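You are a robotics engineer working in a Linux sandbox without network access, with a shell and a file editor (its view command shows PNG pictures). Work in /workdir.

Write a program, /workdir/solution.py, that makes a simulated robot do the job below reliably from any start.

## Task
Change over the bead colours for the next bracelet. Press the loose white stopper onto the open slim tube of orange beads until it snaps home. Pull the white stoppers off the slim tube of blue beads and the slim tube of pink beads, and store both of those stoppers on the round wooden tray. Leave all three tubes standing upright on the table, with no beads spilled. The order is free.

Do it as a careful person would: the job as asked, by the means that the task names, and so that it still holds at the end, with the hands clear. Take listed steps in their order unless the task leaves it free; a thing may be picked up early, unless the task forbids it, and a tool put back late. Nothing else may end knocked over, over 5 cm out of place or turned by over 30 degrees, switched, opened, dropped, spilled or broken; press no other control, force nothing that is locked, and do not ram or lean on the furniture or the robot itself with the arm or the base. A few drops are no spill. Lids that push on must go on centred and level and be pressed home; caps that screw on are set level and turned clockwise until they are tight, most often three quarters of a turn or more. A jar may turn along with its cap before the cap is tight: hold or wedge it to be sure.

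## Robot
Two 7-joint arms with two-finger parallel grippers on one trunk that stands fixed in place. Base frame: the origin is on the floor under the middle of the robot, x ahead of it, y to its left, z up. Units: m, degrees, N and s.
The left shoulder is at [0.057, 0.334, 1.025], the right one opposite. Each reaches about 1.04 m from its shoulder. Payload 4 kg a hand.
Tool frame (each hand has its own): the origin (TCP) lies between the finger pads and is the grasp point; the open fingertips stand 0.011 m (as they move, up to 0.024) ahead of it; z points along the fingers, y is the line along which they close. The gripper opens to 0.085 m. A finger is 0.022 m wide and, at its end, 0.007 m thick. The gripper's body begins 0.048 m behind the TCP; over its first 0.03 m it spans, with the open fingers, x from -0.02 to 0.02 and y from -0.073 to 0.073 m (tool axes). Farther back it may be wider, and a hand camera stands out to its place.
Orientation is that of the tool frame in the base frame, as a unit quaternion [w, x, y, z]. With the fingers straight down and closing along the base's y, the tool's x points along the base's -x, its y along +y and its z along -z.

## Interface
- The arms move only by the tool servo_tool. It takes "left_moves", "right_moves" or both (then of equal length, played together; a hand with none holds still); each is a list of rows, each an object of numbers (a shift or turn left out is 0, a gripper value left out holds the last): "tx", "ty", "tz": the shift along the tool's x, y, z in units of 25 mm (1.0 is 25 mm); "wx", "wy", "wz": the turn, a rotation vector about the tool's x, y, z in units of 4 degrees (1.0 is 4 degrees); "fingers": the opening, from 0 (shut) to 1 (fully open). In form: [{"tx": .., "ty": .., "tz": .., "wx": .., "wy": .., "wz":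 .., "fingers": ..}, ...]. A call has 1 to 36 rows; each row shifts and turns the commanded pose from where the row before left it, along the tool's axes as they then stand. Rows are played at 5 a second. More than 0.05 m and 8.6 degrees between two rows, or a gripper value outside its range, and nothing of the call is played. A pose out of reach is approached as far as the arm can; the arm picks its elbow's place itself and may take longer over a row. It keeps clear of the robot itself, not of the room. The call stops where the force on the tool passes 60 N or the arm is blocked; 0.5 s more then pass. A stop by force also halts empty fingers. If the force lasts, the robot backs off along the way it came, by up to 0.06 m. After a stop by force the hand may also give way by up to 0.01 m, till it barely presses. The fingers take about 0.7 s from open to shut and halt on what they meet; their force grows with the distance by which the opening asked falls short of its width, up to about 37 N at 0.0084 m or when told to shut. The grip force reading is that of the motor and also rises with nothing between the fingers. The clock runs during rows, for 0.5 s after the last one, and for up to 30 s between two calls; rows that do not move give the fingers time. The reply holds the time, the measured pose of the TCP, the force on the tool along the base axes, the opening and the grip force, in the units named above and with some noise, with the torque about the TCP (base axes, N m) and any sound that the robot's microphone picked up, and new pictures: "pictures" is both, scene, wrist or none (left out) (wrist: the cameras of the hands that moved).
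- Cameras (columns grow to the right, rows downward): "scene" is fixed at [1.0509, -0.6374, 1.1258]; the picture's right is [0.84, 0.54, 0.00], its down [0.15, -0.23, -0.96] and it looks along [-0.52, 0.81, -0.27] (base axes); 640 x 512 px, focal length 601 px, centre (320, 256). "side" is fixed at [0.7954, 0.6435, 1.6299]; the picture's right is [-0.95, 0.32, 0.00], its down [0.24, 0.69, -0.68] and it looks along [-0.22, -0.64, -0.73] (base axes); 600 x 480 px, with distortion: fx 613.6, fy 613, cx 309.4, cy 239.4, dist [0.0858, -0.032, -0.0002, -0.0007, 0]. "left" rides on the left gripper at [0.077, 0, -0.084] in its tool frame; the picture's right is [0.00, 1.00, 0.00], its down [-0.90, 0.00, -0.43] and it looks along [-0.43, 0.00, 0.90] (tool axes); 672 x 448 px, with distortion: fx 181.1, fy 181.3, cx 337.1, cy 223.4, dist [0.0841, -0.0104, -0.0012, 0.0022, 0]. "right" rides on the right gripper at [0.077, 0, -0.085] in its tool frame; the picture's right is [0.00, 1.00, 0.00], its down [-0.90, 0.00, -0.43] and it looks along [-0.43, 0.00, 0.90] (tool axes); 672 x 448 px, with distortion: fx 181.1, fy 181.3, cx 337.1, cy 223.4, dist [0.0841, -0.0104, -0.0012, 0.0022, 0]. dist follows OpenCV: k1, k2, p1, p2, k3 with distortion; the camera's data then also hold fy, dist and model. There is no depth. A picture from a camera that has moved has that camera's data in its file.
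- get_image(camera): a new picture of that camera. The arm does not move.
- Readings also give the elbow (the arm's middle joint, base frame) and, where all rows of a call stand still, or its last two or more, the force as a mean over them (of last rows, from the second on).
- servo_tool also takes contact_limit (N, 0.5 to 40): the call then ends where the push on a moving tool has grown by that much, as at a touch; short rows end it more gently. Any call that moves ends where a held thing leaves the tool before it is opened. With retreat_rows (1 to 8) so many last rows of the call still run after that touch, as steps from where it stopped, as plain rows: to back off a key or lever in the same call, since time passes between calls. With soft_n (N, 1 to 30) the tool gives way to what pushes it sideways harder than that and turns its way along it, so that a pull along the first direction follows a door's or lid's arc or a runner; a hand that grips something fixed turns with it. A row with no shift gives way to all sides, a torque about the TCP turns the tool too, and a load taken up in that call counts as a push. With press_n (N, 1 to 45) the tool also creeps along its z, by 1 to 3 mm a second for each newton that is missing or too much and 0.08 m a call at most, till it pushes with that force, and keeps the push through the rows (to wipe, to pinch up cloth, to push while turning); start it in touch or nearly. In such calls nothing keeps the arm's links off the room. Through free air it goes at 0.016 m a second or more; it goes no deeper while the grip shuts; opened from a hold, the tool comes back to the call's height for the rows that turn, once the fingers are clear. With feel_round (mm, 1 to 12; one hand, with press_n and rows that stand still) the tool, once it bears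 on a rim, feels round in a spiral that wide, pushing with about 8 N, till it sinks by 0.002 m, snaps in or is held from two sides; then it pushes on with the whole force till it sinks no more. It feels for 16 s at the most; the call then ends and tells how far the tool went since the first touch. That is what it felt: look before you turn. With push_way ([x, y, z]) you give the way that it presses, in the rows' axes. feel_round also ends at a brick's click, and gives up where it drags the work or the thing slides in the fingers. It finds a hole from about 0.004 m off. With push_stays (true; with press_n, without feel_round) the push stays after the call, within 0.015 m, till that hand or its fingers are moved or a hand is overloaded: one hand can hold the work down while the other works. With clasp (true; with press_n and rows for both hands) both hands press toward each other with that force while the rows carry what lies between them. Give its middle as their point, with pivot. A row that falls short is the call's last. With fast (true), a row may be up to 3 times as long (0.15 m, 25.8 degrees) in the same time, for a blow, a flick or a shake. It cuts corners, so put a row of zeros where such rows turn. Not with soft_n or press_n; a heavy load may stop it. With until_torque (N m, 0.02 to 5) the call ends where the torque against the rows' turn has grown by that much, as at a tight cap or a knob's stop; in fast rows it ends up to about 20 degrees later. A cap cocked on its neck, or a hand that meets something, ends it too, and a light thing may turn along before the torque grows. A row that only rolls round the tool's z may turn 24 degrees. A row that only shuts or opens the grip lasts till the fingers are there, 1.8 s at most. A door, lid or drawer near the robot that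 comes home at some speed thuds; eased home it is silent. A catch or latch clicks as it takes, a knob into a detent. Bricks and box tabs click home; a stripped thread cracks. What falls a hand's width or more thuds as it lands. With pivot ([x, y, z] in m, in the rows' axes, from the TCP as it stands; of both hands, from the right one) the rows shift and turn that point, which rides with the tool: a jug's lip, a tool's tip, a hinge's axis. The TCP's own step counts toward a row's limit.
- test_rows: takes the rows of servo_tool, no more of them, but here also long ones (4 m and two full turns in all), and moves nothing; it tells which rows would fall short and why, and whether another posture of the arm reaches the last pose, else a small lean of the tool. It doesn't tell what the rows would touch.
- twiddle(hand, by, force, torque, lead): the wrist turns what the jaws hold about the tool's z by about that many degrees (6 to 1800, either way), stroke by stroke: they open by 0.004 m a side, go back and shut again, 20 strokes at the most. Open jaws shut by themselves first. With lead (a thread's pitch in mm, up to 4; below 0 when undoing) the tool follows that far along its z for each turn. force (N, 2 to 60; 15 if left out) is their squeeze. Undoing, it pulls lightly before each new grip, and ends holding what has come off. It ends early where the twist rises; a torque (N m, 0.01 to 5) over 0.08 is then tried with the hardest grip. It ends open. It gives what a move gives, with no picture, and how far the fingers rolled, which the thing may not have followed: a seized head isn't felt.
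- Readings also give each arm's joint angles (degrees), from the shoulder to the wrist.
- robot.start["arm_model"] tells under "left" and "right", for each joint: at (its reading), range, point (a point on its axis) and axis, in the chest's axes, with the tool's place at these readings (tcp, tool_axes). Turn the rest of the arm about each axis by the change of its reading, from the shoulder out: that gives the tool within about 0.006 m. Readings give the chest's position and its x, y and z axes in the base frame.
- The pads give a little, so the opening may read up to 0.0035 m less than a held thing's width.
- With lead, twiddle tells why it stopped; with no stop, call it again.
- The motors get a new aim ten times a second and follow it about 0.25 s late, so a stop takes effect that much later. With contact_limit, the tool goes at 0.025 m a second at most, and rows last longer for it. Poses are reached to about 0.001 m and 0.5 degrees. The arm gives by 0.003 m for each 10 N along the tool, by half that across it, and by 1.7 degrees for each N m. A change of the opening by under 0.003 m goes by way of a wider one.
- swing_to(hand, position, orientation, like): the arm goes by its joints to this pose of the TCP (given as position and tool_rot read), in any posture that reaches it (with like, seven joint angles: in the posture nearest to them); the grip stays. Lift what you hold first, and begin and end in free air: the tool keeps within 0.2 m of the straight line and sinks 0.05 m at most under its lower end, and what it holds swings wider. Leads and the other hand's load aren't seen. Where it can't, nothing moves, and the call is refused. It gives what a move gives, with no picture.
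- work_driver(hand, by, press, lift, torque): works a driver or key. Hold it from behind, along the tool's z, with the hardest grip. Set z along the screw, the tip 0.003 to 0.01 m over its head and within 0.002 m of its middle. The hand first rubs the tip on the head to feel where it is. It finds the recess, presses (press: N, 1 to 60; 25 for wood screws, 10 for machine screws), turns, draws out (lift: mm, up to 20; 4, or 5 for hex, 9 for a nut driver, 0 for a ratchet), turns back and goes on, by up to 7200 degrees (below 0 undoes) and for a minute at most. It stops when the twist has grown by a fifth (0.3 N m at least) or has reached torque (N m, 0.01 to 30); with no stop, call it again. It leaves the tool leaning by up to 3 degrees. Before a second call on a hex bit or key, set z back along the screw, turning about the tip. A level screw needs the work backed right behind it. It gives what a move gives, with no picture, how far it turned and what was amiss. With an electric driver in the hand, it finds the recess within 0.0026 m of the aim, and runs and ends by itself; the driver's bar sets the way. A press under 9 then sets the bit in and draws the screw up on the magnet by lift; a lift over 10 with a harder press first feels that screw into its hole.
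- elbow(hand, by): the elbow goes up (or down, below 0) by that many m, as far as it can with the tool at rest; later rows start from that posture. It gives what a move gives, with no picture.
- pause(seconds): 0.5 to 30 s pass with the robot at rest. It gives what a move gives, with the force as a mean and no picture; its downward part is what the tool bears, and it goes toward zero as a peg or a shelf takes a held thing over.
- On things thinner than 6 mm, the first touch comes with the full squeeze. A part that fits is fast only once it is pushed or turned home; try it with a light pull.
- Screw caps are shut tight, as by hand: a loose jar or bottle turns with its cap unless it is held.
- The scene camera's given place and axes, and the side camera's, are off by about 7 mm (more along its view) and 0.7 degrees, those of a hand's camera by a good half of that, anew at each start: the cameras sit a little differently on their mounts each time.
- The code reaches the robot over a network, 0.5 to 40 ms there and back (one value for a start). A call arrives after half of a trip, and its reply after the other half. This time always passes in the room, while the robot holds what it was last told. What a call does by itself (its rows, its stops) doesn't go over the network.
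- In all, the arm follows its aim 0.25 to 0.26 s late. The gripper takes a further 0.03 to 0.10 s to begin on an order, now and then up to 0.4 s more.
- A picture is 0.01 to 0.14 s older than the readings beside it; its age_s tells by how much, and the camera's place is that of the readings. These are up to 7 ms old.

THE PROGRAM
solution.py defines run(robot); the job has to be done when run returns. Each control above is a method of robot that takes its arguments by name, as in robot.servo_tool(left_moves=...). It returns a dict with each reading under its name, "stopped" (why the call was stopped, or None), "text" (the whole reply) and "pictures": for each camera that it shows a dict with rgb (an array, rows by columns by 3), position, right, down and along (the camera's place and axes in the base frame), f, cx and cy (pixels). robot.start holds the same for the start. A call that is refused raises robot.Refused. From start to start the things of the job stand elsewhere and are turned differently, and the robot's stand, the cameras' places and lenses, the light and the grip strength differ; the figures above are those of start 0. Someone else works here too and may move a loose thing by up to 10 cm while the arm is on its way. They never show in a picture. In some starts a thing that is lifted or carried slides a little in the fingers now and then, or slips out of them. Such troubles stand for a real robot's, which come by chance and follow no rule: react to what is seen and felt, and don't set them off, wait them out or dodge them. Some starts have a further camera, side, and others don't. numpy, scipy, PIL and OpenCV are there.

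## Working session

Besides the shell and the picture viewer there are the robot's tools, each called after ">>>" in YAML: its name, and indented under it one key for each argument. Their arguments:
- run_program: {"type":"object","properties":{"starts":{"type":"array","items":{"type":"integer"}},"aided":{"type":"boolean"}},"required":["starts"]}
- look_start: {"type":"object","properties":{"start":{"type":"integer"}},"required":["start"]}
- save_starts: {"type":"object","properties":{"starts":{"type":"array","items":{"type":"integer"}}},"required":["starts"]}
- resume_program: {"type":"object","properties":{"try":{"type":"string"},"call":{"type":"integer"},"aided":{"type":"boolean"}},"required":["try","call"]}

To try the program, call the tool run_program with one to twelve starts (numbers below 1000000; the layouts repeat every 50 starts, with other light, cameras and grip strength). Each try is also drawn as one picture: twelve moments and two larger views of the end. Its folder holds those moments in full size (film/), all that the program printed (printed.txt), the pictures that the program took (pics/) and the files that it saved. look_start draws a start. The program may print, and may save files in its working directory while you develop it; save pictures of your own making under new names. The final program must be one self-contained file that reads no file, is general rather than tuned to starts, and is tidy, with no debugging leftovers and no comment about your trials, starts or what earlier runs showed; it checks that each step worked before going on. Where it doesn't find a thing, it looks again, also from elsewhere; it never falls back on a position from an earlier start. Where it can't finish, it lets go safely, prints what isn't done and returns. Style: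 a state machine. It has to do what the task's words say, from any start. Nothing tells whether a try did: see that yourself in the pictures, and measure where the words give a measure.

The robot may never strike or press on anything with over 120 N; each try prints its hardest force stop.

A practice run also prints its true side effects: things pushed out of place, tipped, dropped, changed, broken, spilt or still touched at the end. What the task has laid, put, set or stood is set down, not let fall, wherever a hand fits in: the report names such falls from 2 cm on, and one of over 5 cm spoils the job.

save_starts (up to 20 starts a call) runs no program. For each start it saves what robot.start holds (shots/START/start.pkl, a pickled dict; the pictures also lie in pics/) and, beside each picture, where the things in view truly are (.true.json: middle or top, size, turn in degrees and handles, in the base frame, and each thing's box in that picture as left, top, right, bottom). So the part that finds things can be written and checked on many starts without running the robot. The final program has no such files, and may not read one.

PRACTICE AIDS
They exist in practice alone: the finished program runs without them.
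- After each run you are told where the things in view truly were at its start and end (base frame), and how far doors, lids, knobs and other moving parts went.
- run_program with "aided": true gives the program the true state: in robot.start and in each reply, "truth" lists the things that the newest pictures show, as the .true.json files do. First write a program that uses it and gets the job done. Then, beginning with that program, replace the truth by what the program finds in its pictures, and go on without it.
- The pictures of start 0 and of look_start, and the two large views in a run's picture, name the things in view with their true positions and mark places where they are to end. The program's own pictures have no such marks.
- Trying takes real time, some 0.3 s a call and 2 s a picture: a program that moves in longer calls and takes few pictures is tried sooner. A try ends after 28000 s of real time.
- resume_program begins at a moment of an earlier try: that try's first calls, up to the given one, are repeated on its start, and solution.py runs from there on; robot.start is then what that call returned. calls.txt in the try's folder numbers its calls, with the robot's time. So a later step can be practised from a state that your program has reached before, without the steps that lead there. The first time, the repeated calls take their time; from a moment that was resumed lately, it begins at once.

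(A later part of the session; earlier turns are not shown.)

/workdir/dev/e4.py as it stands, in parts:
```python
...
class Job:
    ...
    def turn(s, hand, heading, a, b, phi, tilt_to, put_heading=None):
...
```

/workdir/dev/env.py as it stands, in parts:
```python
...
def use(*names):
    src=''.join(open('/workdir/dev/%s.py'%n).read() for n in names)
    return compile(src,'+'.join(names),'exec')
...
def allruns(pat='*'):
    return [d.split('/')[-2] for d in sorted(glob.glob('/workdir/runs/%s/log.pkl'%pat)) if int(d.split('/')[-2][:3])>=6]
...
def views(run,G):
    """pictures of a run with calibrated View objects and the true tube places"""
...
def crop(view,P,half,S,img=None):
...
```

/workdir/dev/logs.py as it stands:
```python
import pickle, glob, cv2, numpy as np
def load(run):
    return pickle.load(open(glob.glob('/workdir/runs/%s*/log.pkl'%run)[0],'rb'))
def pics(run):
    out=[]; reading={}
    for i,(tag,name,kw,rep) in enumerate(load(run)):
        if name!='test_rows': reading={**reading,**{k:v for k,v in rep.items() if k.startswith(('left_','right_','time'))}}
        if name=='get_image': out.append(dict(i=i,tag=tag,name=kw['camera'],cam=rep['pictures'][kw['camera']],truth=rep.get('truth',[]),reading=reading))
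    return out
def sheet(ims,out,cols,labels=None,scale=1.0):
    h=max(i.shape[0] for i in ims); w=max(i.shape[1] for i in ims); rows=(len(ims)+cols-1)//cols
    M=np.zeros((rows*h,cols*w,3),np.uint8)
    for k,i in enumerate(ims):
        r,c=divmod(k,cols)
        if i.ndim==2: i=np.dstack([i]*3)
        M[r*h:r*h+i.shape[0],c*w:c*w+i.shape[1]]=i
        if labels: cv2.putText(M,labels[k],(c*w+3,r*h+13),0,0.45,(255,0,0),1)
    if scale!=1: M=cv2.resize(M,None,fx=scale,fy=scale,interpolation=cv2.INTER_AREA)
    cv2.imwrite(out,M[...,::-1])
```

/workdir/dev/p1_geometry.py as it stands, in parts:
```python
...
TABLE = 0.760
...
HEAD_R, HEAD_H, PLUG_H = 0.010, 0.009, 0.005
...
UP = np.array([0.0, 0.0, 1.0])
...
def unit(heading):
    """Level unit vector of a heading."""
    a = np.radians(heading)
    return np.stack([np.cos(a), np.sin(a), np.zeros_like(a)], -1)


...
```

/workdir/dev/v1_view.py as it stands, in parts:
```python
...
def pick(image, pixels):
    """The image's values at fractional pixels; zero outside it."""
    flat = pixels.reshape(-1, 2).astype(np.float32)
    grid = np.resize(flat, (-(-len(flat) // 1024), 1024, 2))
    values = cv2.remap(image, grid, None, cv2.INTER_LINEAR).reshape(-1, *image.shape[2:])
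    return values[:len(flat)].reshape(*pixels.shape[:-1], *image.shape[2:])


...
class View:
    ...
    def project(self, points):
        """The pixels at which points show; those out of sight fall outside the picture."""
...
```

```bash
cd /workdir; cat dev/a_machine.py; cat dev/a_head.py; cat dev/mk_aided.sh; cat dev/e4.py
```

```text
import pickle
np.set_printoptions(precision=4, suppress=True, linewidth=160)

class Logged:
    def __init__(s, robot):
        s._r = robot; s.start = robot.start; s.Refused = robot.Refused; s.log = [('start', 'start', {}, robot.start)]; s.tag = ''
    def __getattr__(s, name):
        f = getattr(s._r, name)
        def call(**kw):
            rep = f(**kw); s.log.append((s.tag, name, kw, rep))
            extra = [l for l in rep['text'].split('\n') if not l.startswith(('left', 'right', 'time_s', 'chest'))] if name != 'test_rows' else rep['text']
            if name == 'test_rows':
                if 'every row' not in extra: print('   test', extra[:400])
            elif name != 'get_image' and (extra or rep['stopped']): print('  ', s.tag, rep.get('time_s'), str([e[:70] for e in extra]))
            return rep
        return call

def proj(cam, P):
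    d = np.asarray(P, float) - cam['position']; z = d @ cam['along']
    return int(cam['f'] * (d @ cam['right']) / z + cam['cx']), int(cam['f'] * (d @ cam['down']) / z + cam['cy'])

class Job:
    def __init__(s, robot):
        s.robot = robot; s.rig = Rig(robot); s.scene = Scene(); s.stoppers = []; s.stored = []; s.barred = set()
        tubes = [np.array(t['centre'][:2]) for t in robot.start['truth'] if t['name'] == 'seed bead tube']
        for l in LAYOUTS.values():
            if all(min(np.linalg.norm(t - v) for v in l['tubes'].values()) < 0.003 for t in tubes):
                s.scene.tubes = {c: np.array(l['tubes'][c[0]]) for c in COLOURS}; s.scene.tray = np.array(l['tray'][:2])
        s.scene.loose = s.scene.tray - [.214, .151]
        s.truth(robot.start['truth'])
    def truth(s, T):
        sc = s.scene
        for t in T:
            xy = np.array(t['centre'][:2])
            if t['name'] == 'seed bead tube':
                c = min(COLOURS, key=lambda c: np.linalg.norm(sc.tubes[c] - xy))
                if np.linalg.norm(sc.tubes[c] - xy) > 0.003 or t['tilt'] > 3: print('   MOVED', s.rig.reading['time_s'], c, sc.tubes[c], t['centre'], t['tilt'])
                sc.tubes[c] = xy
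            elif t['name'] == 'round wooden tray':
                if np.linalg.norm(sc.tray - xy) > 0.003: print('   MOVED tray', s.rig.reading['time_s'], sc.tray, xy)
                sc.tray = xy
            elif t['name'] == 'bead tube stopper' and sc.loose is not None and t['centre'][2] < 0.773 and np.linalg.norm(xy - sc.tray) > 0.07:
                if np.linalg.norm(sc.loose - xy) > 0.003: print('   MOVED loose', s.rig.reading['time_s'], sc.loose, t['centre'], t['tilt'])
                sc.loose = xy
        sc.vase = sc.tray + [-.035, -.028]
        o = []
        for a, b in (((-.058, .008), (.004, .062)), ((-.041, .002), (.02, .056))):
            for t in np.linspace(0, 1, 15):
                for e in (-.005, 0, .005): o.append(sc.tray + [a[0] + (b[0] - a[0]) * t - e * .66, a[1] + (b[1] - a[1]) * t + e * .75])
        sc.on_tray = np.vstack([o] + [ring(p, 0.007, 0, 0, 10)[:, :2] for p in s.stored])
    def look(s, tag, *cams):
        s.robot.tag = tag; T = []
        for c in cams:
            if c in s.robot.start['pictures']:
                rep = s.robot.get_image(camera=c); T = rep.get('truth', []); s.truth(T)
        s.stoppers = [(t['centre'], t['tilt']) for t in T if t['name'] == 'bead tube stopper']; s.rig.reading['truth'] = T; s.T = []
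    def inhand(s, hand):
        p, R = s.rig.measured(hand)
        s.stoppers = [(t['centre'], t['tilt']) for t in s.rig.reading.get('truth', []) + s.T if t['name'] == 'bead tube stopper']
        if s.stoppers:
            c, tilt = min(s.stoppers, key=lambda t: np.linalg.norm(t[0] - p))
            print('   in hand', s.rig.reading['time_s'], (R.T @ (c - p) * 1000).round(1), 'tilt', tilt, 'w', s.rig.width(hand))
            return c - p
    def fetch(s):
        rig, sc = s.rig, s.scene
        for attempt in range(4):
            opts = {h: best_pickup(h, sc.loose, 0.7662, sc.obstacles('loose')) for h in HANDS}
            hand = 'left' if opts['left'][1] > min(ENOUGH, opts['right'][1]) else 'right'
            opt = opts[hand][0]; print('fetch', hand, np.array(opt), round(opts[hand][1], 4))
            was = sc.loose; ln = pinch_lane(sc.loose, 0.7662, *opt)
            rig.travel({hand: ln[0]}, {hand: PINCH_OPENING}); s.look('fetch hover', hand)
            if np.linalg.norm(sc.loose - was) > 0.01: continue
            ln = pinch_lane(sc.loose, 0.7662, *opt)
            rig.move({hand: ln[:2]}, STEADY); s.look('fetch near', hand)
            if np.linalg.norm(sc.loose - was) > 0.01:
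                rig.move({hand: ln[:1]}, STEADY); continue
            ln = pinch_lane(sc.loose, 0.7662, *opt)
            rig.move({hand: ln[1:]}, SLOW)
            w = rig.grip(hand, 0.028, 0.022, 0.0); print('   width', w, rig.reading[hand + '_force'])
            sc.loose = None
            rig.move({hand: ln[1:2]}, SLOW); s.look('fetch lifted', hand); s.inhand(hand)
            rig.move({hand: ln[:1]}, STEADY); s.inhand(hand)
            return hand, opt[1]
    def hold(s, colour, upper, leans, carrying):
        rig, sc = s.rig, s.scene
        for attempt in range(6):
            st, room = best_stance(sc.tubes[colour], upper, sc.obstacles(colour), leans, s.barred)
            print('hold', colour, rig.reading['time_s'], st and np.array([*st.hold, *st.pinch]), round(room, 4))
            if st is None or room < 0.006: raise Setback('no stance')
            was = sc.tubes[colour]; ln = st.lanes(was)
            paths = rig.route({h: ln[h][0] for h in HANDS})
            if paths is None: raise Setback('no route')
            bad = rig.out_of_reach({h: np.vstack([paths[h], np.linspace(ln[h][0], ln[h][1], 4)[1:], ln[h][2:]]) for h in HANDS})
            if bad:
                s.barred |= {(h, ln[h][2, 3]) for h in bad}; continue
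            rig.follow(paths, {st.holder: HOLD_OPENING, **({} if carrying else {upper: PINCH_OPENING})})
            s.look(colour + ' hover', *HANDS[::-1 if upper == 'left' else 1])
            if carrying: s.inhand(upper)
            if np.linalg.norm(sc.tubes[colour] - was) > 0.01: continue
            ln = st.lanes(sc.tubes[colour])
            rig.move({h: ln[h][:2] for h in HANDS}, STEADY); s.look(colour + ' near', st.holder, upper)
            if np.linalg.norm(sc.tubes[colour] - was) > 0.01:
                rig.move({h: ln[h][:1] for h in HANDS}, STEADY); continue
            ln = st.lanes(sc.tubes[colour])
            rig.move({st.holder: ln[st.holder][1:]}, SLOW)
            w = rig.grip(st.holder, 0.030, 0.022, 0.0); print('   width', w, rig.reading[st.holder + '_force'])
            s.look(colour + ' held', st.holder, upper)
            return st, ln
    def leave(s, st, ln, colour):
        rig = s.rig
        rig.grip(st.holder, 0.024, 0.032, HOLD_OPENING)
        rig.move({st.holder: ln[st.holder][1:2]}, SLOW)
        rig.move({h: ln[h][:1] for h in HANDS}, STEADY); s.look(colour + ' up', st.holder)
    def press(s):
        rig, sc = s.rig, s.scene
        hand, lean = s.fetch()
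        st, ln = s.hold('orange', hand, (lean,), True)
        off = s.inhand(hand)
        if rig.width(hand) < 0.012: raise Setback('lost')
        pose = rig.pose[hand].copy(); pose[:3] = np.append(sc.tubes['orange'], MOUTH + 0.007 + 0.003) - off
        rig.move({hand: [np.append(pose[:2], rig.pose[hand][2:]), pose]}, SLOW); s.look('orange poised', st.holder, hand)
        s.robot.tag = 'press'
        rig.play({hand: np.array([pose] * 3)}, press_n=20, feel_round=4, push_way=(axes(pose).T @ -UP).tolist())
        s.inhand(hand); print('   ', s.stoppers, (rig.pose[hand] - pose).round(4))
        rig.grip(hand, 0.024, 0.030, PINCH_OPENING)
        rig.move({hand: ln[hand][1:2]}, SLOW); s.look('orange capped', st.holder, hand)
        s.leave(st, ln, 'orange')
    def pull(s, colour, more):
        rig, sc = s.rig, s.scene
        st, ln = s.hold(colour, 'left', (45.0, 55.0), False); hand = 'left'
        ln[hand] = pinch_lane(sc.tubes[colour], MOUTH + 0.0002, *st.pinch)
        rig.move({hand: ln[hand][1:]}, SLOW)
        w = rig.grip(hand, 0.028, 0.022, 0.0); print('   width', w, rig.reading[hand + '_force'])
        rig.move({hand: ln[hand][1:2]}, 0.004); s.look(colour + ' pulled', st.holder, hand); s.inhand(hand)
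        s.leave(st, ln, colour); s.inhand(hand)
        for attempt in range(4):
            rig.travel({hand: np.array([*(sc.tray - 0.12 * unit(-50.0)[:2]), HOVER_Z, -50.0, 42.0])}); s.look(colour + ' tray look', hand); s.inhand(hand)
            was = sc.tray
            tl, spot, room = best_tray_lane(hand, sc, PLUG_H, (st.pinch[1] - 4, st.pinch[1], st.pinch[1] + 4), more)
            print('store', rig.reading['time_s'], spot - sc.tray, tl[2, 3:], round(room, 4))
            rig.out_of_reach({hand: steps([rig.pose[hand], *tl], FAST)})
            rig.travel({hand: tl[0]}); s.truth(rig.reading['truth']); s.inhand(hand)
            if np.linalg.norm(sc.tray - was) > 0.005: continue
            if rig.width(hand) < 0.012: raise Setback('lost')
            rig.move({hand: tl[1:2]}, STEADY); s.look(colour + ' tray near', hand); s.inhand(hand)
            if np.linalg.norm(sc.tray - was) > 0.005:
                rig.move({hand: tl[:1]}, STEADY); continue
            rig.move({hand: [shifted(tl[2], 0.007 * UP)]}, SLOW)
            rig.play({hand: steps([rig.pose[hand], shifted(tl[2], -0.005 * UP)], CREEP)}, contact_limit=3)
            print('   set', (rig.pose[hand] - tl[2]).round(4), rig.reading[hand + '_force'])
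            rig.grip(hand, 0.024, RELEASE_OPENING)
            rig.move({hand: [shifted(tl[2], 0.007 * UP), tl[1]]}, SLOW)
            rig.move({hand: tl[:1]}, STEADY); s.look(colour + ' set hover', hand)
            s.stored.append(spot); s.truth([]); return
    def run(s):
        rig = s.rig
        for hand in HANDS: print('swing', rig.swing(hand, LOOKOUT[hand]), rig.reading['time_s'], rig.reading[hand + '_joint angles'])
        s.look('survey', 'left', 'right', 'scene', 'side')
        try:
            s.press()
            s.pull('blue', True); s.pull('pink', False)
            rig.travel(LOOKOUT, {h: FULL_OPENING for h in HANDS})
        except Setback as e:
            print('SETBACK', e)
        s.look('final', 'left', 'right', 'scene', 'side'); print(rig.reading['time_s'], s.stoppers)

def run(robot):
    robot = Logged(robot)
    try:
        Job(robot).run()
    finally:
        print('\n' * 25)
        pickle.dump(robot.log, open('log.pkl', 'wb'))


import pickle
np.set_printoptions(precision=4, suppress=True, linewidth=160)

class Logged:
    def __init__(s, robot):
        s._r = robot; s.start = robot.start; s.Refused = robot.Refused; s.log = [('start', 'start', {}, robot.start)]; s.tag = ''
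    def __getattr__(s, name):
        f = getattr(s._r, name)
        def call(**kw):
            rep = f(**kw); s.log.append((s.tag, name, kw, rep))
            extra = [l for l in rep['text'].split('\n') if not l.startswith(('left', 'right', 'time_s', 'chest'))] if name != 'test_rows' else rep['text']
            if name == 'test_rows':
                if 'every row' not in extra: print('   test', extra[:400])
            elif name != 'get_image' and (extra or rep['stopped']): print('  ', s.tag, rep.get('time_s'), str([e[:70] for e in extra]))
            return rep
        return call

def proj(cam, P):
    d = np.asarray(P, float) - cam['position']; z = d @ cam['along']
    return int(cam['f'] * (d @ cam['right']) / z + cam['cx']), int(cam['f'] * (d @ cam['down']) / z + cam['cy'])

cd /workdir; (cat dev/p1_geometry.py dev/p2_plan.py dev/p3_rig.py; echo; echo "LAYOUTS = $(cat dev/layouts.json | tr -d '\n')"; cat dev/a_machine.py) > solution.py


import pickle
np.set_printoptions(precision=4, suppress=True, linewidth=160)

class Logged:
    def __init__(s, robot):
        s._r = robot; s.start = robot.start; s.Refused = robot.Refused; s.log = [('start', 'start', {}, robot.start)]; s.tag = ''
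    def __getattr__(s, name):
        f = getattr(s._r, name)
        def call(**kw):
            rep = f(**kw); s.log.append((s.tag, name, kw, rep))
            extra = [l for l in rep['text'].split('\n') if not l.startswith(('left', 'right', 'time_s', 'chest'))] if name != 'test_rows' else rep['text']
            if name == 'test_rows':
                if 'every row' not in extra: print('   test', extra[:400])
            elif name != 'get_image' and (extra or rep['stopped']): print('  ', s.tag, rep.get('time_s'), str([e[:70] for e in extra]))
            return rep
        return call

def proj(cam, P):
    d = np.asarray(P, float) - cam['position']; z = d @ cam['along']
    return int(cam['f'] * (d @ cam['right']) / z + cam['cx']), int(cam['f'] * (d @ cam['down']) / z + cam['cy'])

class Job:
    def __init__(s, robot):
        s.robot = robot; s.rig = Rig(robot); s.scene = Scene(); s.stoppers = []; s.stored = []; s.barred = set()
        tubes = [np.array(t['centre'][:2]) for t in robot.start['truth'] if t['name'] == 'seed bead tube']
        for l in LAYOUTS.values():
            if all(min(np.linalg.norm(t - v) for v in l['tubes'].values()) < 0.003 for t in tubes):
                s.scene.tubes = {c: np.array(l['tubes'][c[0]]) for c in COLOURS}; s.scene.tray = np.array(l['tray'][:2])
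        s.scene.loose = s.scene.tray - [.214, .151]
        s.truth(robot.start['truth'])
    def truth(s, T):
        sc = s.scene
        for t in T:
            xy = np.array(t['centre'][:2])
            if t['name'] == 'seed bead tube':
                c = min(COLOURS, key=lambda c: np.linalg.norm(sc.tubes[c] - xy))
                if np.linalg.norm(sc.tubes[c] - xy) > 0.003 or t['tilt'] > 3: print('   MOVED', s.rig.reading['time_s'], c, sc.tubes[c], t['centre'], t['tilt'])
                sc.tubes[c] = xy
            elif t['name'] == 'round wooden tray':
                if np.linalg.norm(sc.tray - xy) > 0.003: print('   MOVED tray', s.rig.reading['time_s'], sc.tray, xy)
                sc.tray = xy
            elif t['name'] == 'bead tube stopper' and sc.loose is not None and t['centre'][2] < 0.773 and np.linalg.norm(xy - sc.tray) > 0.07:
                if np.linalg.norm(sc.loose - xy) > 0.003: print('   MOVED loose', s.rig.reading['time_s'], sc.loose, t['centre'], t['tilt'])
                sc.loose = xy
        sc.vase = sc.tray + [-.035, -.028]
        o = []
        for a, b in (((-.058, .008), (.004, .062)), ((-.041, .002), (.02, .056))):
            for t in np.linspace(0, 1, 15):
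                for e in (-.005, 0, .005): o.append(sc.tray + [a[0] + (b[0] - a[0]) * t - e * .66, a[1] + (b[1] - a[1]) * t + e * .75])
        sc.on_tray = np.vstack([o] + [ring(p, 0.007, 0, 0, 10)[:, :2] for p in s.stored])
    def look(s, tag, *cams):
        s.robot.tag = tag; T = []
        for c in cams:
            if c in s.robot.start['pictures']:
                rep = s.robot.get_image(camera=c); T = rep.get('truth', []); s.truth(T)
        s.stoppers = [(t['centre'], t['tilt']) for t in T if t['name'] == 'bead tube stopper']; s.rig.reading['truth'] = T; s.T = []
    def inhand(s, hand):
        p, R = s.rig.measured(hand)
        s.stoppers = [(t['centre'], t['tilt']) for t in s.rig.reading.get('truth', []) + s.T if t['name'] == 'bead tube stopper']
        if s.stoppers:
            c, tilt = min(s.stoppers, key=lambda t: np.linalg.norm(t[0] - p))
            print('   in hand', s.rig.reading['time_s'], (R.T @ (c - p) * 1000).round(1), 'tilt', tilt, 'w', s.rig.width(hand))
            return c - p

    def stopper(s):
        c, tilt = min([(t['centre'], t['tilt']) for t in s.rig.reading['truth'] if t['name'] == 'bead tube stopper' and t['centre'][2] < 0.8], key=lambda t: t[0][2])
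        return np.array(c), tilt
    def inspect(s, tag, hand):
        rig, sc = s.rig, s.scene
        rig.travel(LOOKOUT); s.look(tag + ' survey', 'scene', 'side', 'left', 'right')
        c, tilt = s.stopper(); print('state', tag, rig.reading['time_s'], c, tilt)
        opt, room = best_pickup(hand, c[:2], 0.7662, sc.obstacles('loose'))
        ln = pinch_lane(c[:2], 0.7662, *opt)
        print('   over', rig.go_over({hand: ln}, {hand: PINCH_OPENING}), np.array(rig.reading[hand + '_joint angles']))
        s.look(tag + ' hover', hand)
        rig.move({hand: ln[1:2]}, STEADY); s.look(tag + ' near', hand)
        rig.move({hand: ln[:1]}, STEADY)
    def turn(s, hand, heading, a, b, phi, tilt_to, put_heading=None):
        rig, sc = s.rig, s.scene
        c, tilt = s.stopper(); t = math.radians(tilt)
        H = c + 0.0025 * (UP * math.cos(t) + unit(phi) * math.sin(t))
        def low(pose): return min((pose[:3] + axes(pose) @ [x, 0, 0.024])[2] for x in (-.011, .011))
        g = np.array([-0.006, 0, 0.022])
        pick = pose_with(g, H, heading, a); pick[2] += max(0, TABLE + 0.002 - low(pick))
        g = axes(pick).T @ (H - pick[:3]); t = math.radians(tilt_to)
        rest = max(0.0095 * math.cos(t) + 0.0055 * math.sin(t), 0.0045 * abs(math.cos(t)) + 0.010 * math.sin(t))
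        put = pose_with(g, [*H[:2], TABLE + rest + 0.0007], heading if put_heading is None else put_heading, b); put[2] += max(0, TABLE + 0.002 - low(put))
        A, B = lane(pick, 0, 0.025), lane(put, 0, 0.025)
        room = lane_margins(hand, [A, B], PINCH_OPENING, sc.obstacles('loose'))
        print('turn', rig.reading['time_s'], heading, a, b, room)
        if room.min() < 0.006: raise Setback('no room')
        short = rig.go_over({hand: np.vstack([A, B[1:]])}, {hand: PINCH_OPENING}); print('   over', short, np.array(rig.reading[hand + '_joint angles']))
        if short: raise Setback('short')
        rig.move({hand: A[1:2]}, STEADY); rig.move({hand: A[2:]}, SLOW)
        w = rig.grip(hand, 0.028, 0.022, 0.0)
        rig.move({hand: [A[1], B[1]]}, SLOW); w2 = rig.width(hand)
        rig.move({hand: [shifted(put, 0.004 * UP)]}, SLOW); rig.move({hand: [put]}, CREEP)
        print('   widths', w, w2, rig.reading[hand + '_force'], s.stopper())
        rig.grip(hand, 0.024, 0.030, PINCH_OPENING)
        rig.move({hand: B[1:2]}, SLOW); rig.move({hand: B[:1]}, STEADY)
    def run(s):
        rig = s.rig
        for hand in HANDS: print('swing', rig.swing(hand, LOOKOUT[hand]), rig.reading['time_s'], rig.reading[hand + '_joint angles'])
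        s.look('survey', 'left', 'right')
        xy = s.scene.loose; best = (-1,)
        for hand in HANDS:
            for h in headings(hand):
                room = lane_margins(hand, [pinch_lane(xy, .763, h, l) for l in (55., 8., -20.)], PINCH_OPENING, s.scene.obstacles('loose')).min()
                best = max(best, (min(room, 0.03) + 1e-4 * ((h * 7 + xy[0] * 1000 + s.scene.tubes['blue'][0] * 1000) % 13), hand, h))
        room, hand, h = best; print(best)
        try:
            s.turn(hand, h, 55., 8., h, 47); s.inspect('tilt %d' % h, hand)
            s.turn(hand, h, 55., 12., h, 90); s.inspect('side %d' % h, hand)
            s.turn(hand, h, 55., -20., h, 165); s.inspect('down 0', hand)
            s.turn(hand, h, 55., -20., h, 105); s.inspect('side %d' % (h + 180), hand)
            s.turn(hand, h, 55., 10., h + 180, 45); s.inspect('tilt %d' % (h + 180), hand)
            s.turn(hand, h, 55., 8., h + 180, 0); s.inspect('up 0', hand)
        except Setback as e:
            print('SETBACK', e); s.look('final', 'left', 'right', 'scene')

def run(robot):
    robot = Logged(robot)
    try:
        Job(robot).run()
    finally:
        print('\n' * 25)
        pickle.dump(robot.log, open('log.pkl', 'wb'))
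```

View /workdir/start0/pics/000_scene.png

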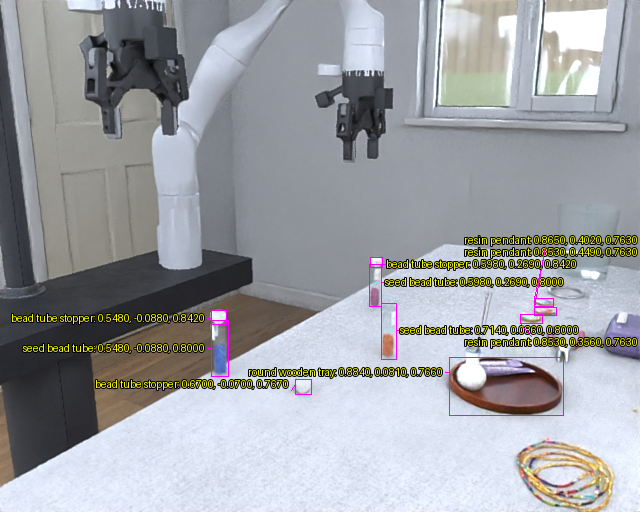

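```bash
cd /workdir/dev; cat show.py t_see.py geo.py; ls ../runs; nproc; python -c "
from env import *
for r in ['007_start4']:
    for p in pics(r): print(p['i'],p['tag'],p['name'],end=' | ')
"
```

```text
import sys
from logs import *
from geo import *
np.set_printoptions(precision=4,suppress=True,linewidth=200)
run=sys.argv[1]; a=int(sys.argv[2]); b=int(sys.argv[3]); hands=sys.argv[4:] or ['left']
for i,(tag,name,kw,rep) in enumerate(load(run)):
    if a<=i<=b and name not in('get_image','test_rows'):
        for h in hands:
            rows=kw.get(h+'_moves',[]); tot=np.array([[r.get(k,0) for k in ('tx','ty','tz')] for r in rows]).sum(0)*25 if rows else None
            p,R=pose(rep,h); hd=np.degrees(np.arctan2(R[0,1],-R[1,1])); ln=np.degrees(np.arctan2(R[2,0],-R[2,2]))
            print(i,tag,rep['time_s'],h[0],len(rows),None if tot is None else tot.round(1),p,round(hd,1),round(ln,1),'F',rep[h+'_force'],'w',rep[h+'_width'],rep[h+'_joint angles'],(rep['stopped'] or '')[:40])
from env import *
exec(use('p1_geometry','v1_view','v2_tubes'))
ims=[];lab=[]
for run in allruns():
    P=views(run,globals()); xy=P[0]['tray']-[.214,.151]
    for p in P:
        if p['tag'] in('survey','fetch hover','fetch near'):
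            v=p['view']; half=int(round(.03*v.focal[0]/((np.array([*xy,.77])-v.position)@v.turn[:,2])))
            im,mark=crop(v,[*xy,.769],half,8,((v.rgb-.5)*300).clip(0,255).astype(np.uint8)); ims.append(cv2.resize(im,(200,200),interpolation=cv2.INTER_AREA)); lab.append(run[4:]+' '+p['tag'][-5:]+' '+p['name'])
n=len(ims)//6
order=[r*6+c for c in range(6) for r in range(n)]
sheet([ims[i] for i in order],'m1.png',n,[lab[i] for i in order])
import numpy as np, cv2
from scipy.spatial.transform import Rotation as Rot
def project(cam,P):
    d=np.asarray(P,float)-cam['position']
    x=d@cam['right']; y=d@cam['down']; z=d@cam['along']
    x=x/z; y=y/z
    if 'dist' in cam:
        k1,k2,p1,p2,k3=cam['dist']; r2=x*x+y*y; g=1+r2*(k1+r2*(k2+r2*k3))
        x,y=x*g+2*p1*x*y+p2*(r2+2*x*x), y*g+p1*(r2+2*y*y)+2*p2*x*y
    return np.stack([cam['f']*x+cam['cx'],cam.get('fy',cam['f'])*y+cam['cy']],-1)
def pose(rep,h):
    q=rep[h+'_tool_rot']; return np.array(rep[h+'_position']),Rot.from_quat([q[1],q[2],q[3],q[0]]).as_matrix()
003_start0
004_start0
005_start0
006_start0
007_start1
007_start2
007_start3
007_start4
007_start5
007_start7
007_start8
007_start9
008_start10
008_start13
008_start14
008_start15
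008_start16
008_start17
008_start19
008_start21
2
3 survey left | 4 survey right | 5 survey scene | 6 survey side | 8 fetch hover left | 10 fetch near left | 14 fetch lifted left | 18 orange hover right | 19 orange hover left | 21 orange near right | 22 orange near left | 25 orange held right | 26 orange held left | 28 orange poised right | 29 orange poised left | 33 orange capped right | 34 orange capped left | 38 orange up right | 41 blue hover right | 42 blue hover left | 44 blue near right | 45 blue near left | 48 blue held right | 49 blue held left | 53 blue pulled right | 54 blue pulled left | 58 blue up right | 60 blue tray look left | 64 blue tray near left | 70 blue set hover left | 73 pink hover right | 74 pink hover left | 76 pink near right | 77 pink near left | 80 pink held right | 81 pink held left | 85 pink pulled right | 86 pink pulled left | 90 pink up right | 92 pink tray look left | 96 pink tray near left | 102 pink set hover left | 104 final left | 105 final right | 106 final scene | 107 final side | 
```

```bash
cd /workdir/dev; cat > t_tmp.py <<'E'
from env import *
exec(use('p1_geometry','v1_view','v2_tubes'))
P=views('007_start4',globals())
sel=[p for p in P if (p['tag'],p['name']) in [('survey','left'),('survey','right'),('fetch hover','left'),('fetch near','left'),('blue tray look','left'),('blue tray near','left')]]
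sheet([p['cam']['rgb'] for p in sel],'m1.png',2,[p['tag']+' '+p['name'] for p in sel])
E
python t_tmp.py
```

```text
(no output)
```

View /workdir/dev/m1.png

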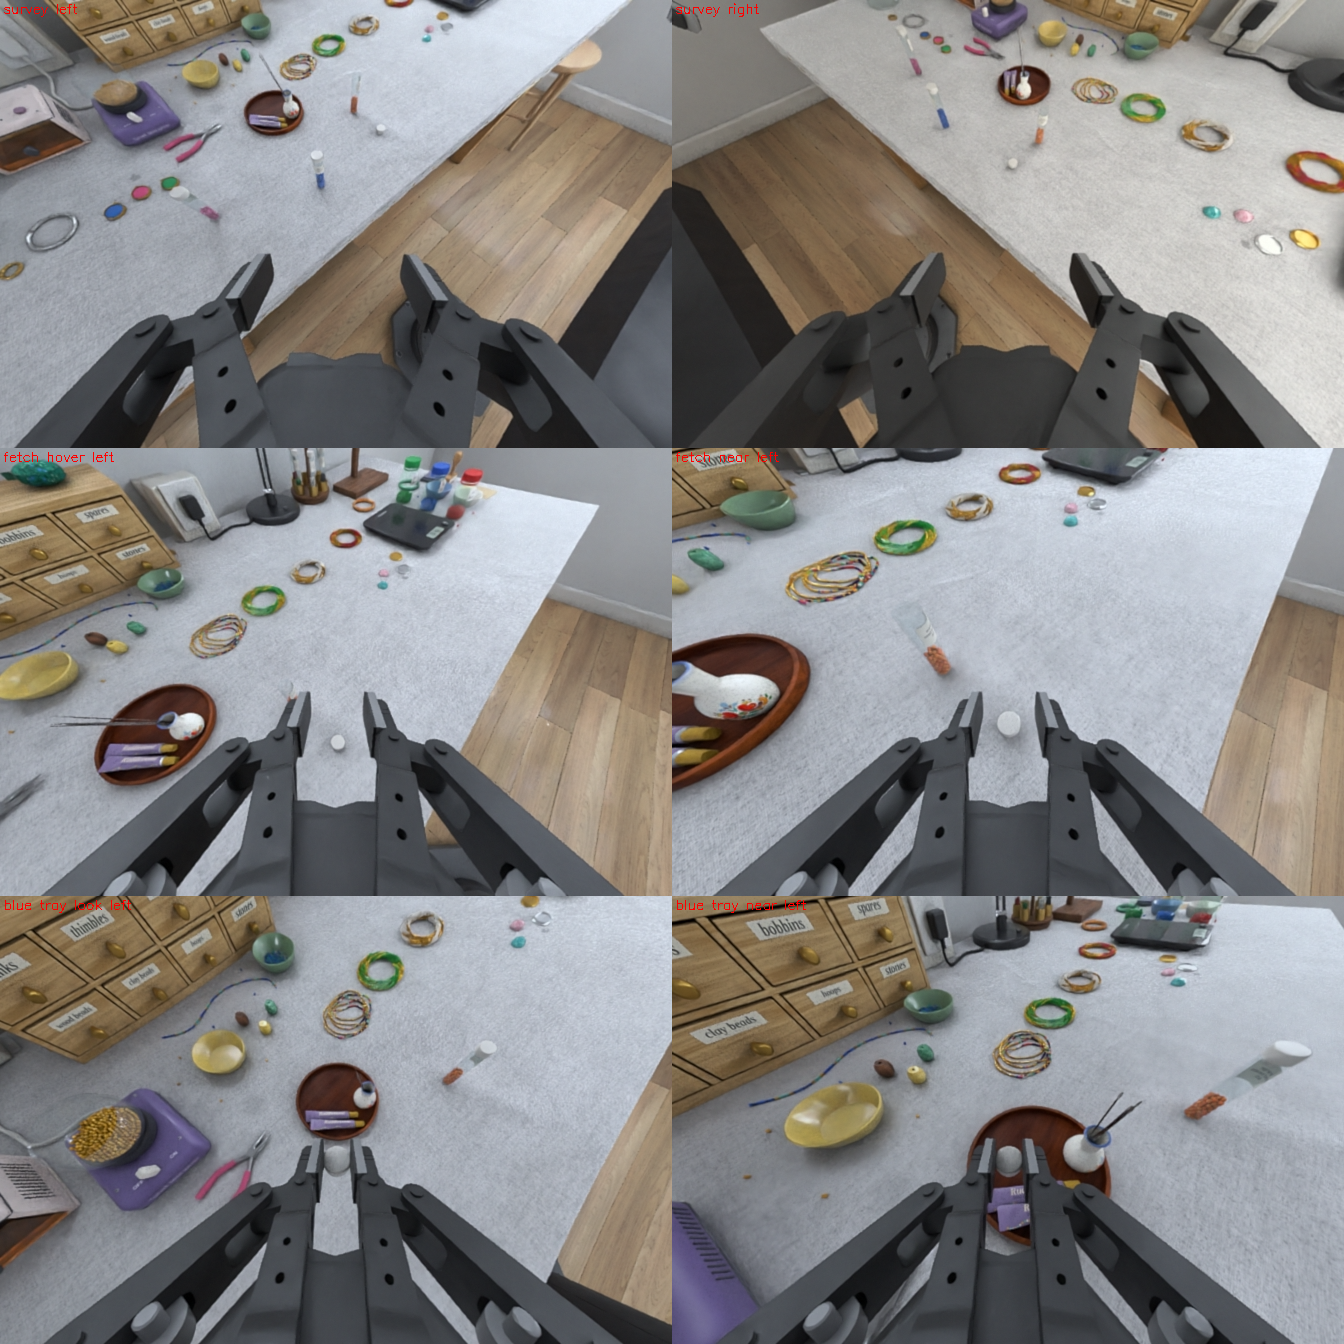

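```bash
cd /workdir/dev; cat > t_tmp.py <<'E'
from env import *
exec(use('p1_geometry','v1_view','v2_tubes'))
ims=[];lab=[]
for run in ['008_start17','008_start21']:
    P=views(run,globals())
    tags=[]
    for p in P:
        t=' '.join(p['tag'].split()[:2])
        if t not in tags and len(p['tag'].split())==3: tags.append(t)
    for t in tags:
        row=[p for p in P if p['tag'].startswith(t+' ')]
        c=[s for p in row for s in p['stoppers'] if s[0][2]<.8][0]
        got={(p['tag'].split()[-1],p['name'] if p['tag'].endswith('survey') else 'h'):p for p in row}
        for k in [('survey','left'),('survey','right'),('hover','h'),('near','h')]:
            p=got[k]; v=p['view']; half=int(round(.022*v.focal[0]/((c[0]-v.position)@v.turn[:,2])))
            im,mark=crop(v,c[0],half,8,((v.rgb-.4)*280).clip(0,255).astype(np.uint8)); ims.append(cv2.resize(im,(160,160),interpolation=cv2.INTER_AREA)); lab.append(t+' %d '%c[1]+k[0][:2])
sheet(ims,'m1.png',8,lab)
E
python t_tmp.py
```

```text
(no output)
```

View /workdir/dev/m1.png

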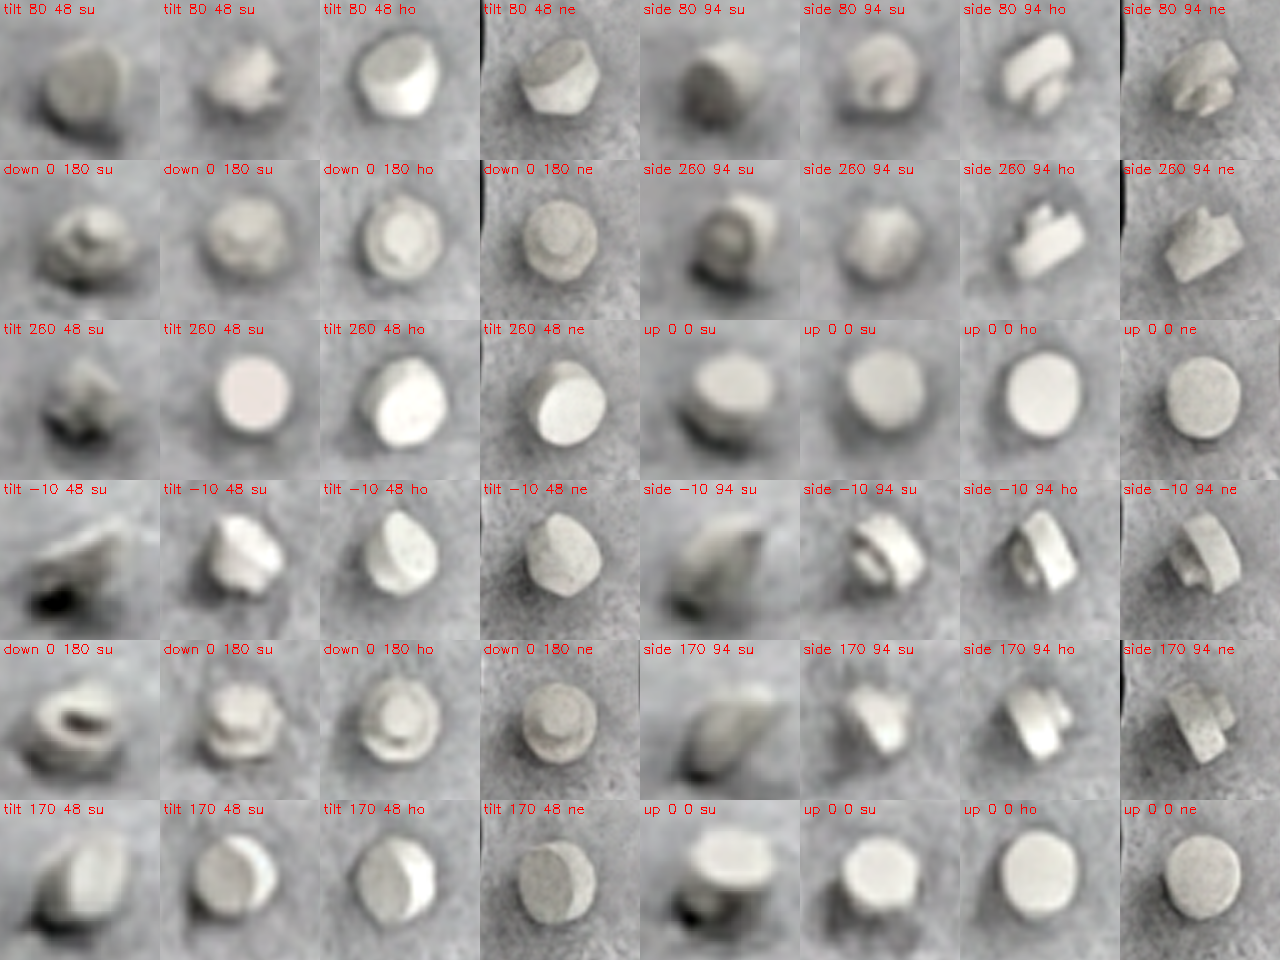

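```bash
cd /workdir/dev; cat > v3_stopper.py <<'E'


# ------------------------------------------------------------------ finding a stopper

PLUG_R = 0.0055
RESTS = [(0.0, 0.0), (180.0, 0.0), *itertools.product((47.5, 94.0), np.arange(0.0, 360.0, 15.0))]
CELL, WINDOW = 0.0007, 24


def stopper_axis(tilt, bearing):
    """The way from plug to top of a stopper whose top leans by tilt toward a bearing."""
    return UP * math.cos(math.radians(tilt)) + unit(np.float64(bearing)) * math.sin(math.radians(tilt))


def rest_height(tilt):
    """How high the middle of the head is when a stopper rests at a tilt."""
    cos, sin = math.cos(math.radians(tilt)), math.sin(math.radians(tilt))
    return max((HEAD_H / 2 + PLUG_H) * cos + PLUG_R * sin, HEAD_H / 2 * abs(cos) + HEAD_R * sin)


def facing(view, points):
    """Unit vectors across, up and along the lines of sight to points."""
    along = points - view.position
    along /= np.linalg.norm(along, axis=-1, keepdims=True)
    across = np.cross(along, UP + 1e-3)
    across /= np.linalg.norm(across, axis=-1, keepdims=True)
    return across, np.cross(across, along), along


def cast(origins, ray, axis, radius, low, high):
    """Where parallel rays enter a cylinder (infinity if they miss it), and its normals there."""
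    height, rise = origins @ axis, ray @ axis + 1e-9
    radial, sweep = origins - height[..., None] * axis, ray - rise * axis
    middle = -(radial @ sweep) / (sweep @ sweep + 1e-12)
    inside = radius ** 2 - ((radial + middle[..., None] * sweep) ** 2).sum(-1)
    half = np.sqrt(np.maximum(inside, 0) / (sweep @ sweep + 1e-12))
    first, last = np.sort([(low - height) / rise, (high - height) / rise], axis=0)
    entry = np.maximum(middle - half, first)
    normal = np.where((first > middle - half)[..., None], -np.sign(rise) * axis,
                      (radial + entry[..., None] * sweep) / radius)
    return np.where((inside > 0) & (entry < np.minimum(middle + half, last)), entry, np.inf), normal


def stopper_layers(frame, rest, blur):
    """Pictures of a resting stopper and its shadow that add up to its look under any light."""
    across, upward, ray = frame
    line = np.arange(-WINDOW, WINDOW + 1) * CELL
    origins = line[:, None, None] * upward + line[:, None] * across
    axis = stopper_axis(*rest)
    head, head_normal = cast(origins, ray, axis, HEAD_R, -HEAD_H / 2, HEAD_H / 2)
    plug, plug_normal = cast(origins, ray, axis, PLUG_R, -HEAD_H / 2 - PLUG_H, 0.0)
    body = np.isfinite(np.minimum(head, plug))
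    points = origins + np.where(body, np.minimum(head, plug), 0)[..., None] * ray
    normal = np.where((head < plug)[..., None], head_normal, plug_normal)
    height = points @ axis
    nook = np.hypot(np.linalg.norm(points - height[..., None] * axis, axis=-1) - PLUG_R, height + HEAD_H / 2)
    floor = (origins - ((origins[..., 2:] + rest_height(rest[0])) / ray[2]) * ray)[..., :2] / HEAD_R
    shade = np.exp(-(floor ** 2).sum(-1, keepdims=True) / 2.5)
    on = np.dstack([body, normal, np.exp(-(nook / 0.002) ** 2), points[..., 2] / HEAD_R])
    off = np.dstack([shade, shade ** 3, shade * floor])
    layers = np.dstack([on * body[..., None], off * ~body[..., None]]).astype(np.float32)
    return cv2.GaussianBlur(layers, (0, 0), blur / CELL)


def match_stopper(view, xy, floor, reach, rests=RESTS):
    """For each way of resting: how well it explains the picture within reach of a place, and where."""
    centre = np.append(xy, floor + 0.008)
    frame = across, upward, ray = facing(view, centre)
    slack = round(reach / CELL)
    line = np.arange(-WINDOW - slack, WINDOW + slack + 1) * CELL
    pixels = view.project(centre + line[:, None, None] * upward + line[:, None] * across)
    pixel = CELL * len(line) / math.sqrt(abs(np.linalg.det([pixels[-1, 0] - pixels[0, 0], pixels[0, -1] - pixels[0, 0]])) + 1)
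    patch = pick(view.rgb, pixels)
    foreign = (patch.max(2) < 0.42) | (np.ptp(patch, axis=2) > 0.17)
    foreign = ndimage.binary_dilation(foreign, iterations=math.ceil(1.5 * pixel / CELL))
    if foreign.mean() > 0.6:
        return np.zeros(len(rests)), np.tile(xy, (len(rests), 1))
    patch[foreign] = np.median(patch[~foreign], axis=0)
    rows, columns = np.mgrid[-WINDOW:WINDOW + 1, -WINDOW:WINDOW + 1]
    round_window = np.hypot(rows, columns) <= WINDOW
    channels = np.array([patch.mean(2), WARMTH * (patch[..., 0] - patch[..., 2])])
    windows = sliding_window_view(channels, rows.shape, axis=(1, 2))[..., round_window]
    plain = np.column_stack([np.ones(round_window.sum()), rows[round_window], columns[round_window]])
    plain = np.linalg.qr(plain)[0].astype(np.float32)
    windows = windows - windows @ plain @ plain.T
    energy = (windows ** 2).sum((0, 3)) + len(plain) * 0.01 ** 2
    fits, places = [], []
    for rest in rests:
        layers = stopper_layers(frame, rest, BLUR * pixel)[round_window]
        basis, sizes, _ = np.linalg.svd(layers - plain @ (plain.T @ layers), full_matrices=False)
        fit = -np.log(1 - ((windows @ basis[:, sizes > 0.3]) ** 2).sum((0, 3)) / energy)
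        peak = np.array(np.unravel_index(fit.argmax(), fit.shape))
        seen = centre + CELL * (peak - slack) @ [upward, across] - view.position
        places.append((view.position + seen * (floor + rest_height(rest[0]) - view.position[2]) / seen[2])[:2])
        fits.append(fit.max())
    return np.array(fits), np.array(places)
E
cat > t_fit.py <<'E'
from env import *
from numpy.lib.stride_tricks import sliding_window_view
exec(use('p1_geometry','v1_view','v2_tubes','v3_stopper'))
import pickle, os
def cases():
    if os.path.exists('/tmp/cases.pkl'): return pickle.load(open('/tmp/cases.pkl','rb'))
    out=[]
    for run in allruns():
        P=views(run,globals())
        if run.startswith('008'):
            tags=[]
            for p in P:
                t=' '.join(p['tag'].split()[:2])
                if t not in tags and len(p['tag'].split())==3: tags.append(t)
            for t in tags:
                row=[p for p in P if p['tag'].startswith(t+' ')]
                c=[s for p in row for s in p['stoppers'] if s[0][2]<.8]
                if not c: continue
                out.append(dict(run=run,tag=t,c=c[0][0],tilt=c[0][1],phi=float(t.split()[1]),tubes=row[0]['tubes'],tray=row[0]['tray'],v={(p['name'] if p['tag'].endswith('survey') else p['tag'].split()[-1]):p['view'] for p in row}))
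        else:
            row=[p for p in P if p['tag'] in('survey','fetch hover','fetch near')]
            out.append(dict(run=run,tag='up',c=np.array([*(P[0]['tray']-[.214,.151]),.767]),tilt=0,phi=0,tubes=row[0]['tubes'],tray=row[0]['tray'],v={(p['name'] if p['tag'].endswith('survey') else p['tag'].split()[-1]):p['view'] for p in row}))
    pickle.dump(out,open('/tmp/cases.pkl','wb')); return out
if __name__=='__main__':
  WARMTH=float(sys.argv[1]); BLUR=float(sys.argv[2])
  T=np.array([r[0] for r in RESTS])
  for k in cases():
    s='%-11s %-9s %3d'%(k['run'],k['tag'],k['tilt']); t0=time.time()
    H=k['c']+0.0025*stopper_axis(k['tilt'],k['phi'])
    for n in ('left','right','hover','near'):
        if n not in k['v']: continue
        f,pl=match_stopper(k['v'][n],k['c'][:2]+[.002,-.001],TABLE,0.006)
        b=f.argmax(); other=f[T!=T[b]].max()
        s+=' | %s %3d %3d %.2f %.2f %4.1f'%(n[0],RESTS[b][0],RESTS[b][1],f[b],f[b]-other,1000*np.linalg.norm(pl[b]-H[:2]))
    print(s,'%.1f'%(time.time()-t0))
E
python t_fit.py 1.5 0.55
```

```text
006_start0  up          0 | l  94 120 2.57 0.07  8.7 | r   0   0 2.37 0.06  1.5 | h  94 270 2.71 0.06  1.1 | n  47 135 2.53 0.18  2.3 0.5
007_start1  up          0 | l   0   0 2.52 0.42  3.5 | r  94 195 2.32 0.06  3.1 | h   0   0 2.27 0.11  2.9 | n  47 165 1.99 0.09  2.3 0.5
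007_start2  up          0 | l  47 195 1.65 0.03  9.1 | r   0   0 3.18 0.18  1.9 | h  47 135 2.40 0.07  1.7 | n  47 150 2.39 0.26  1.3 0.5
007_start3  up          0 | l  94 120 2.47 0.00  9.6 | r  94  30 2.22 0.15  7.5 | h   0   0 2.40 0.08  1.2 | n  47 180 2.16 0.19  1.8 0.5
007_start4  up          0 | l   0   0 3.16 0.39  2.4 | r  47 255 2.37 0.05  2.2 | h   0   0 2.42 0.09  1.3 | n   0   0 2.58 0.17  1.3 0.5
007_start5  up          0 | l   0   0 2.84 0.16  6.9 | r  94   0 3.15 0.02  1.8 | h  94 255 2.63 0.05  3.2 | n  47 120 2.41 0.00  3.1 0.5
007_start7  up          0 | l  94 105 2.61 0.24  8.6 | r   0   0 2.66 0.12  0.9 | h   0   0 2.25 0.03  0.8 | n  47 135 2.38 0.04  2.9 0.4
007_start8  up          0 | l   0   0 3.00 0.59  3.4 | r   0   0 2.68 0.10  1.8 | h   0   0 2.58 0.05  1.8 | n   0   0 2.30 0.13  1.0 0.5
007_start9  up          0 | l   0   0 2.52 0.12  2.4 | r   0   0 2.76 0.32  2.2 | h   0   0 2.49 0.13  1.1 | n  47 165 2.17 0.17  2.3 0.5
008_start10 tilt -30   48 | l  47 240 2.70 0.24 12.9 | r  47 315 2.25 0.15  2.8 | h  47 150 2.58 0.18  5.8 | n  47 165 1.85 0.34  0.4 0.5
008_start10 side -30   94 | l  47 165 2.65 0.13 13.8 | r  47 120 2.20 0.24  6.1 | h  47 150 1.80 0.01  2.0 | n  94 315 1.16 0.09  1.2 0.5
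008_start10 down 0    180 | l  94 315 1.54 0.20 11.2 | r  94 165 2.01 0.01  1.4 | h  94 255 2.04 0.08  0.8 | n  47 165 1.44 0.12  0.2 0.4
008_start10 side 150   94 | l  94 120 2.54 0.27  5.9 | r  94 150 2.30 0.18  3.9 | h  94 150 2.04 0.22  1.8 | n  94 150 1.57 0.19  1.0 0.4
008_start10 tilt 150   47 | l  47 165 2.07 0.09  7.8 | r  47 150 1.99 0.40  4.5 | h  47 150 2.23 0.54  2.5 | n  47 150 1.70 0.64  0.6 0.4
008_start10 up 0      180 | l  47 345 2.00 0.06 11.3 | r  47 150 1.99 0.04  2.5 | h  47 330 1.90 0.01  2.0 | n  47 300 1.18 0.03  0.9 0.4
008_start13 tilt 20    48 | l  94  90 2.78 0.08 11.7 | r  94  15 2.09 0.02  2.9 | h  47   0 2.50 0.45  0.9 | n  47   0 2.06 0.50  1.1 0.4
008_start13 side 20    94 | l  94 240 2.22 0.08  9.8 | r  47 330 2.09 0.18  1.9 | h  94   0 1.74 0.53  0.5 | n  94   0 1.36 0.39  0.5 0.4
008_start15 tilt -40   48 | l  47 210 2.33 0.17  6.5 | r  47 180 1.87 0.25  1.4 | h  47 315 2.62 0.37  2.2 | n  47 315 2.27 0.47  1.3 0.4
008_start16 tilt -10   48 | l  47 120 2.84 0.11  6.7 | r  47 135 2.16 0.18  4.9 | h  47   0 2.29 0.22  0.1 | n  47 345 1.73 0.24  0.5 0.4
008_start17 tilt 80    48 | l   0   0 2.01 0.12  6.8 | r  47  90 2.41 0.32  1.0 | h  47  90 2.41 0.50  0.8 | n  47  90 1.67 0.28  1.0 0.3
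008_start17 side 80    94 | l  94  90 2.87 0.65  1.7 | r  47 180 2.02 0.02  1.7 | h  94  75 2.01 0.29  0.3 | n  94  75 1.21 0.34  0.7 0.4
008_start17 down 0    180 | l 180   0 2.01 0.30  1.3 | r  47 210 2.29 0.02  1.5 | h  94 255 1.80 0.01  1.1 | n  47 150 1.56 0.21  0.6 0.4
008_start17 side 260   94 | l  94 255 1.90 0.06  2.3 | r  94 165 2.11 0.23  7.7 | h  94 255 2.03 0.39  1.0 | n  94 255 1.50 0.24  0.4 0.4
008_start17 tilt 260   48 | l  47 120 2.19 0.10  5.6 | r  47 255 3.58 0.21  3.9 | h  47 255 2.69 0.26  2.5 | n  47 270 2.61 0.43  1.3 0.4
008_start17 up 0        0 | l   0   0 2.62 0.04  1.2 | r  47 270 3.13 0.05  3.9 | h   0   0 2.64 0.03  1.3 | n   0   0 2.01 0.02  1.3 0.4
008_start19 tilt -40   48 | l  94 105 2.15 0.05 11.6 | r  47 330 2.01 0.13  2.4 | h  47 330 2.70 0.68  2.3 | n  47 330 2.06 0.59  1.9 0.4
008_start19 side -40   94 | l  47 180 1.86 0.05  6.9 | r  94 315 1.59 0.03  2.9 | h  94 315 1.86 0.40  2.7 | n  94 315 1.54 0.35  2.4 0.4
008_start21 tilt -10   48 | l  94 255 1.16 0.01 12.6 | r  47   0 2.22 0.12  1.9 | h  47 345 2.28 0.27  1.6 | n  47 345 1.81 0.35  0.9 0.4
008_start21 side -10   94 | l  47 195 2.20 0.14  8.6 | r  94 345 2.05 0.56  1.8 | h  94 345 1.83 0.18  1.2 | n  94 345 1.31 0.25  0.8 0.4
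008_start21 down 0    180 | l 180   0 1.99 0.61  0.9 | r  94  90 1.66 0.17  3.1 | h 180   0 1.49 0.00  2.1 | n  47 165 1.22 0.15  0.8 0.4
008_start21 side 170   94 | l   0   0 1.86 0.01 10.1 | r  94 165 2.19 0.20  2.2 | h  94 165 2.14 0.46  2.1 | n  94 165 1.76 0.41  1.6 0.4
008_start21 tilt 170   48 | l  47 165 2.32 0.07  1.9 | r  47 165 1.73 0.44  2.1 | h  47 165 2.12 0.67  1.2 | n  47 165 1.59 0.58  1.4 0.4
008_start21 up 0        0 | l  47  75 2.00 0.30  9.7 | r   0   0 2.45 0.08  1.0 | h   0   0 2.46 0.02  1.2 | n   0   0 1.74 0.05  0.2 0.5
```

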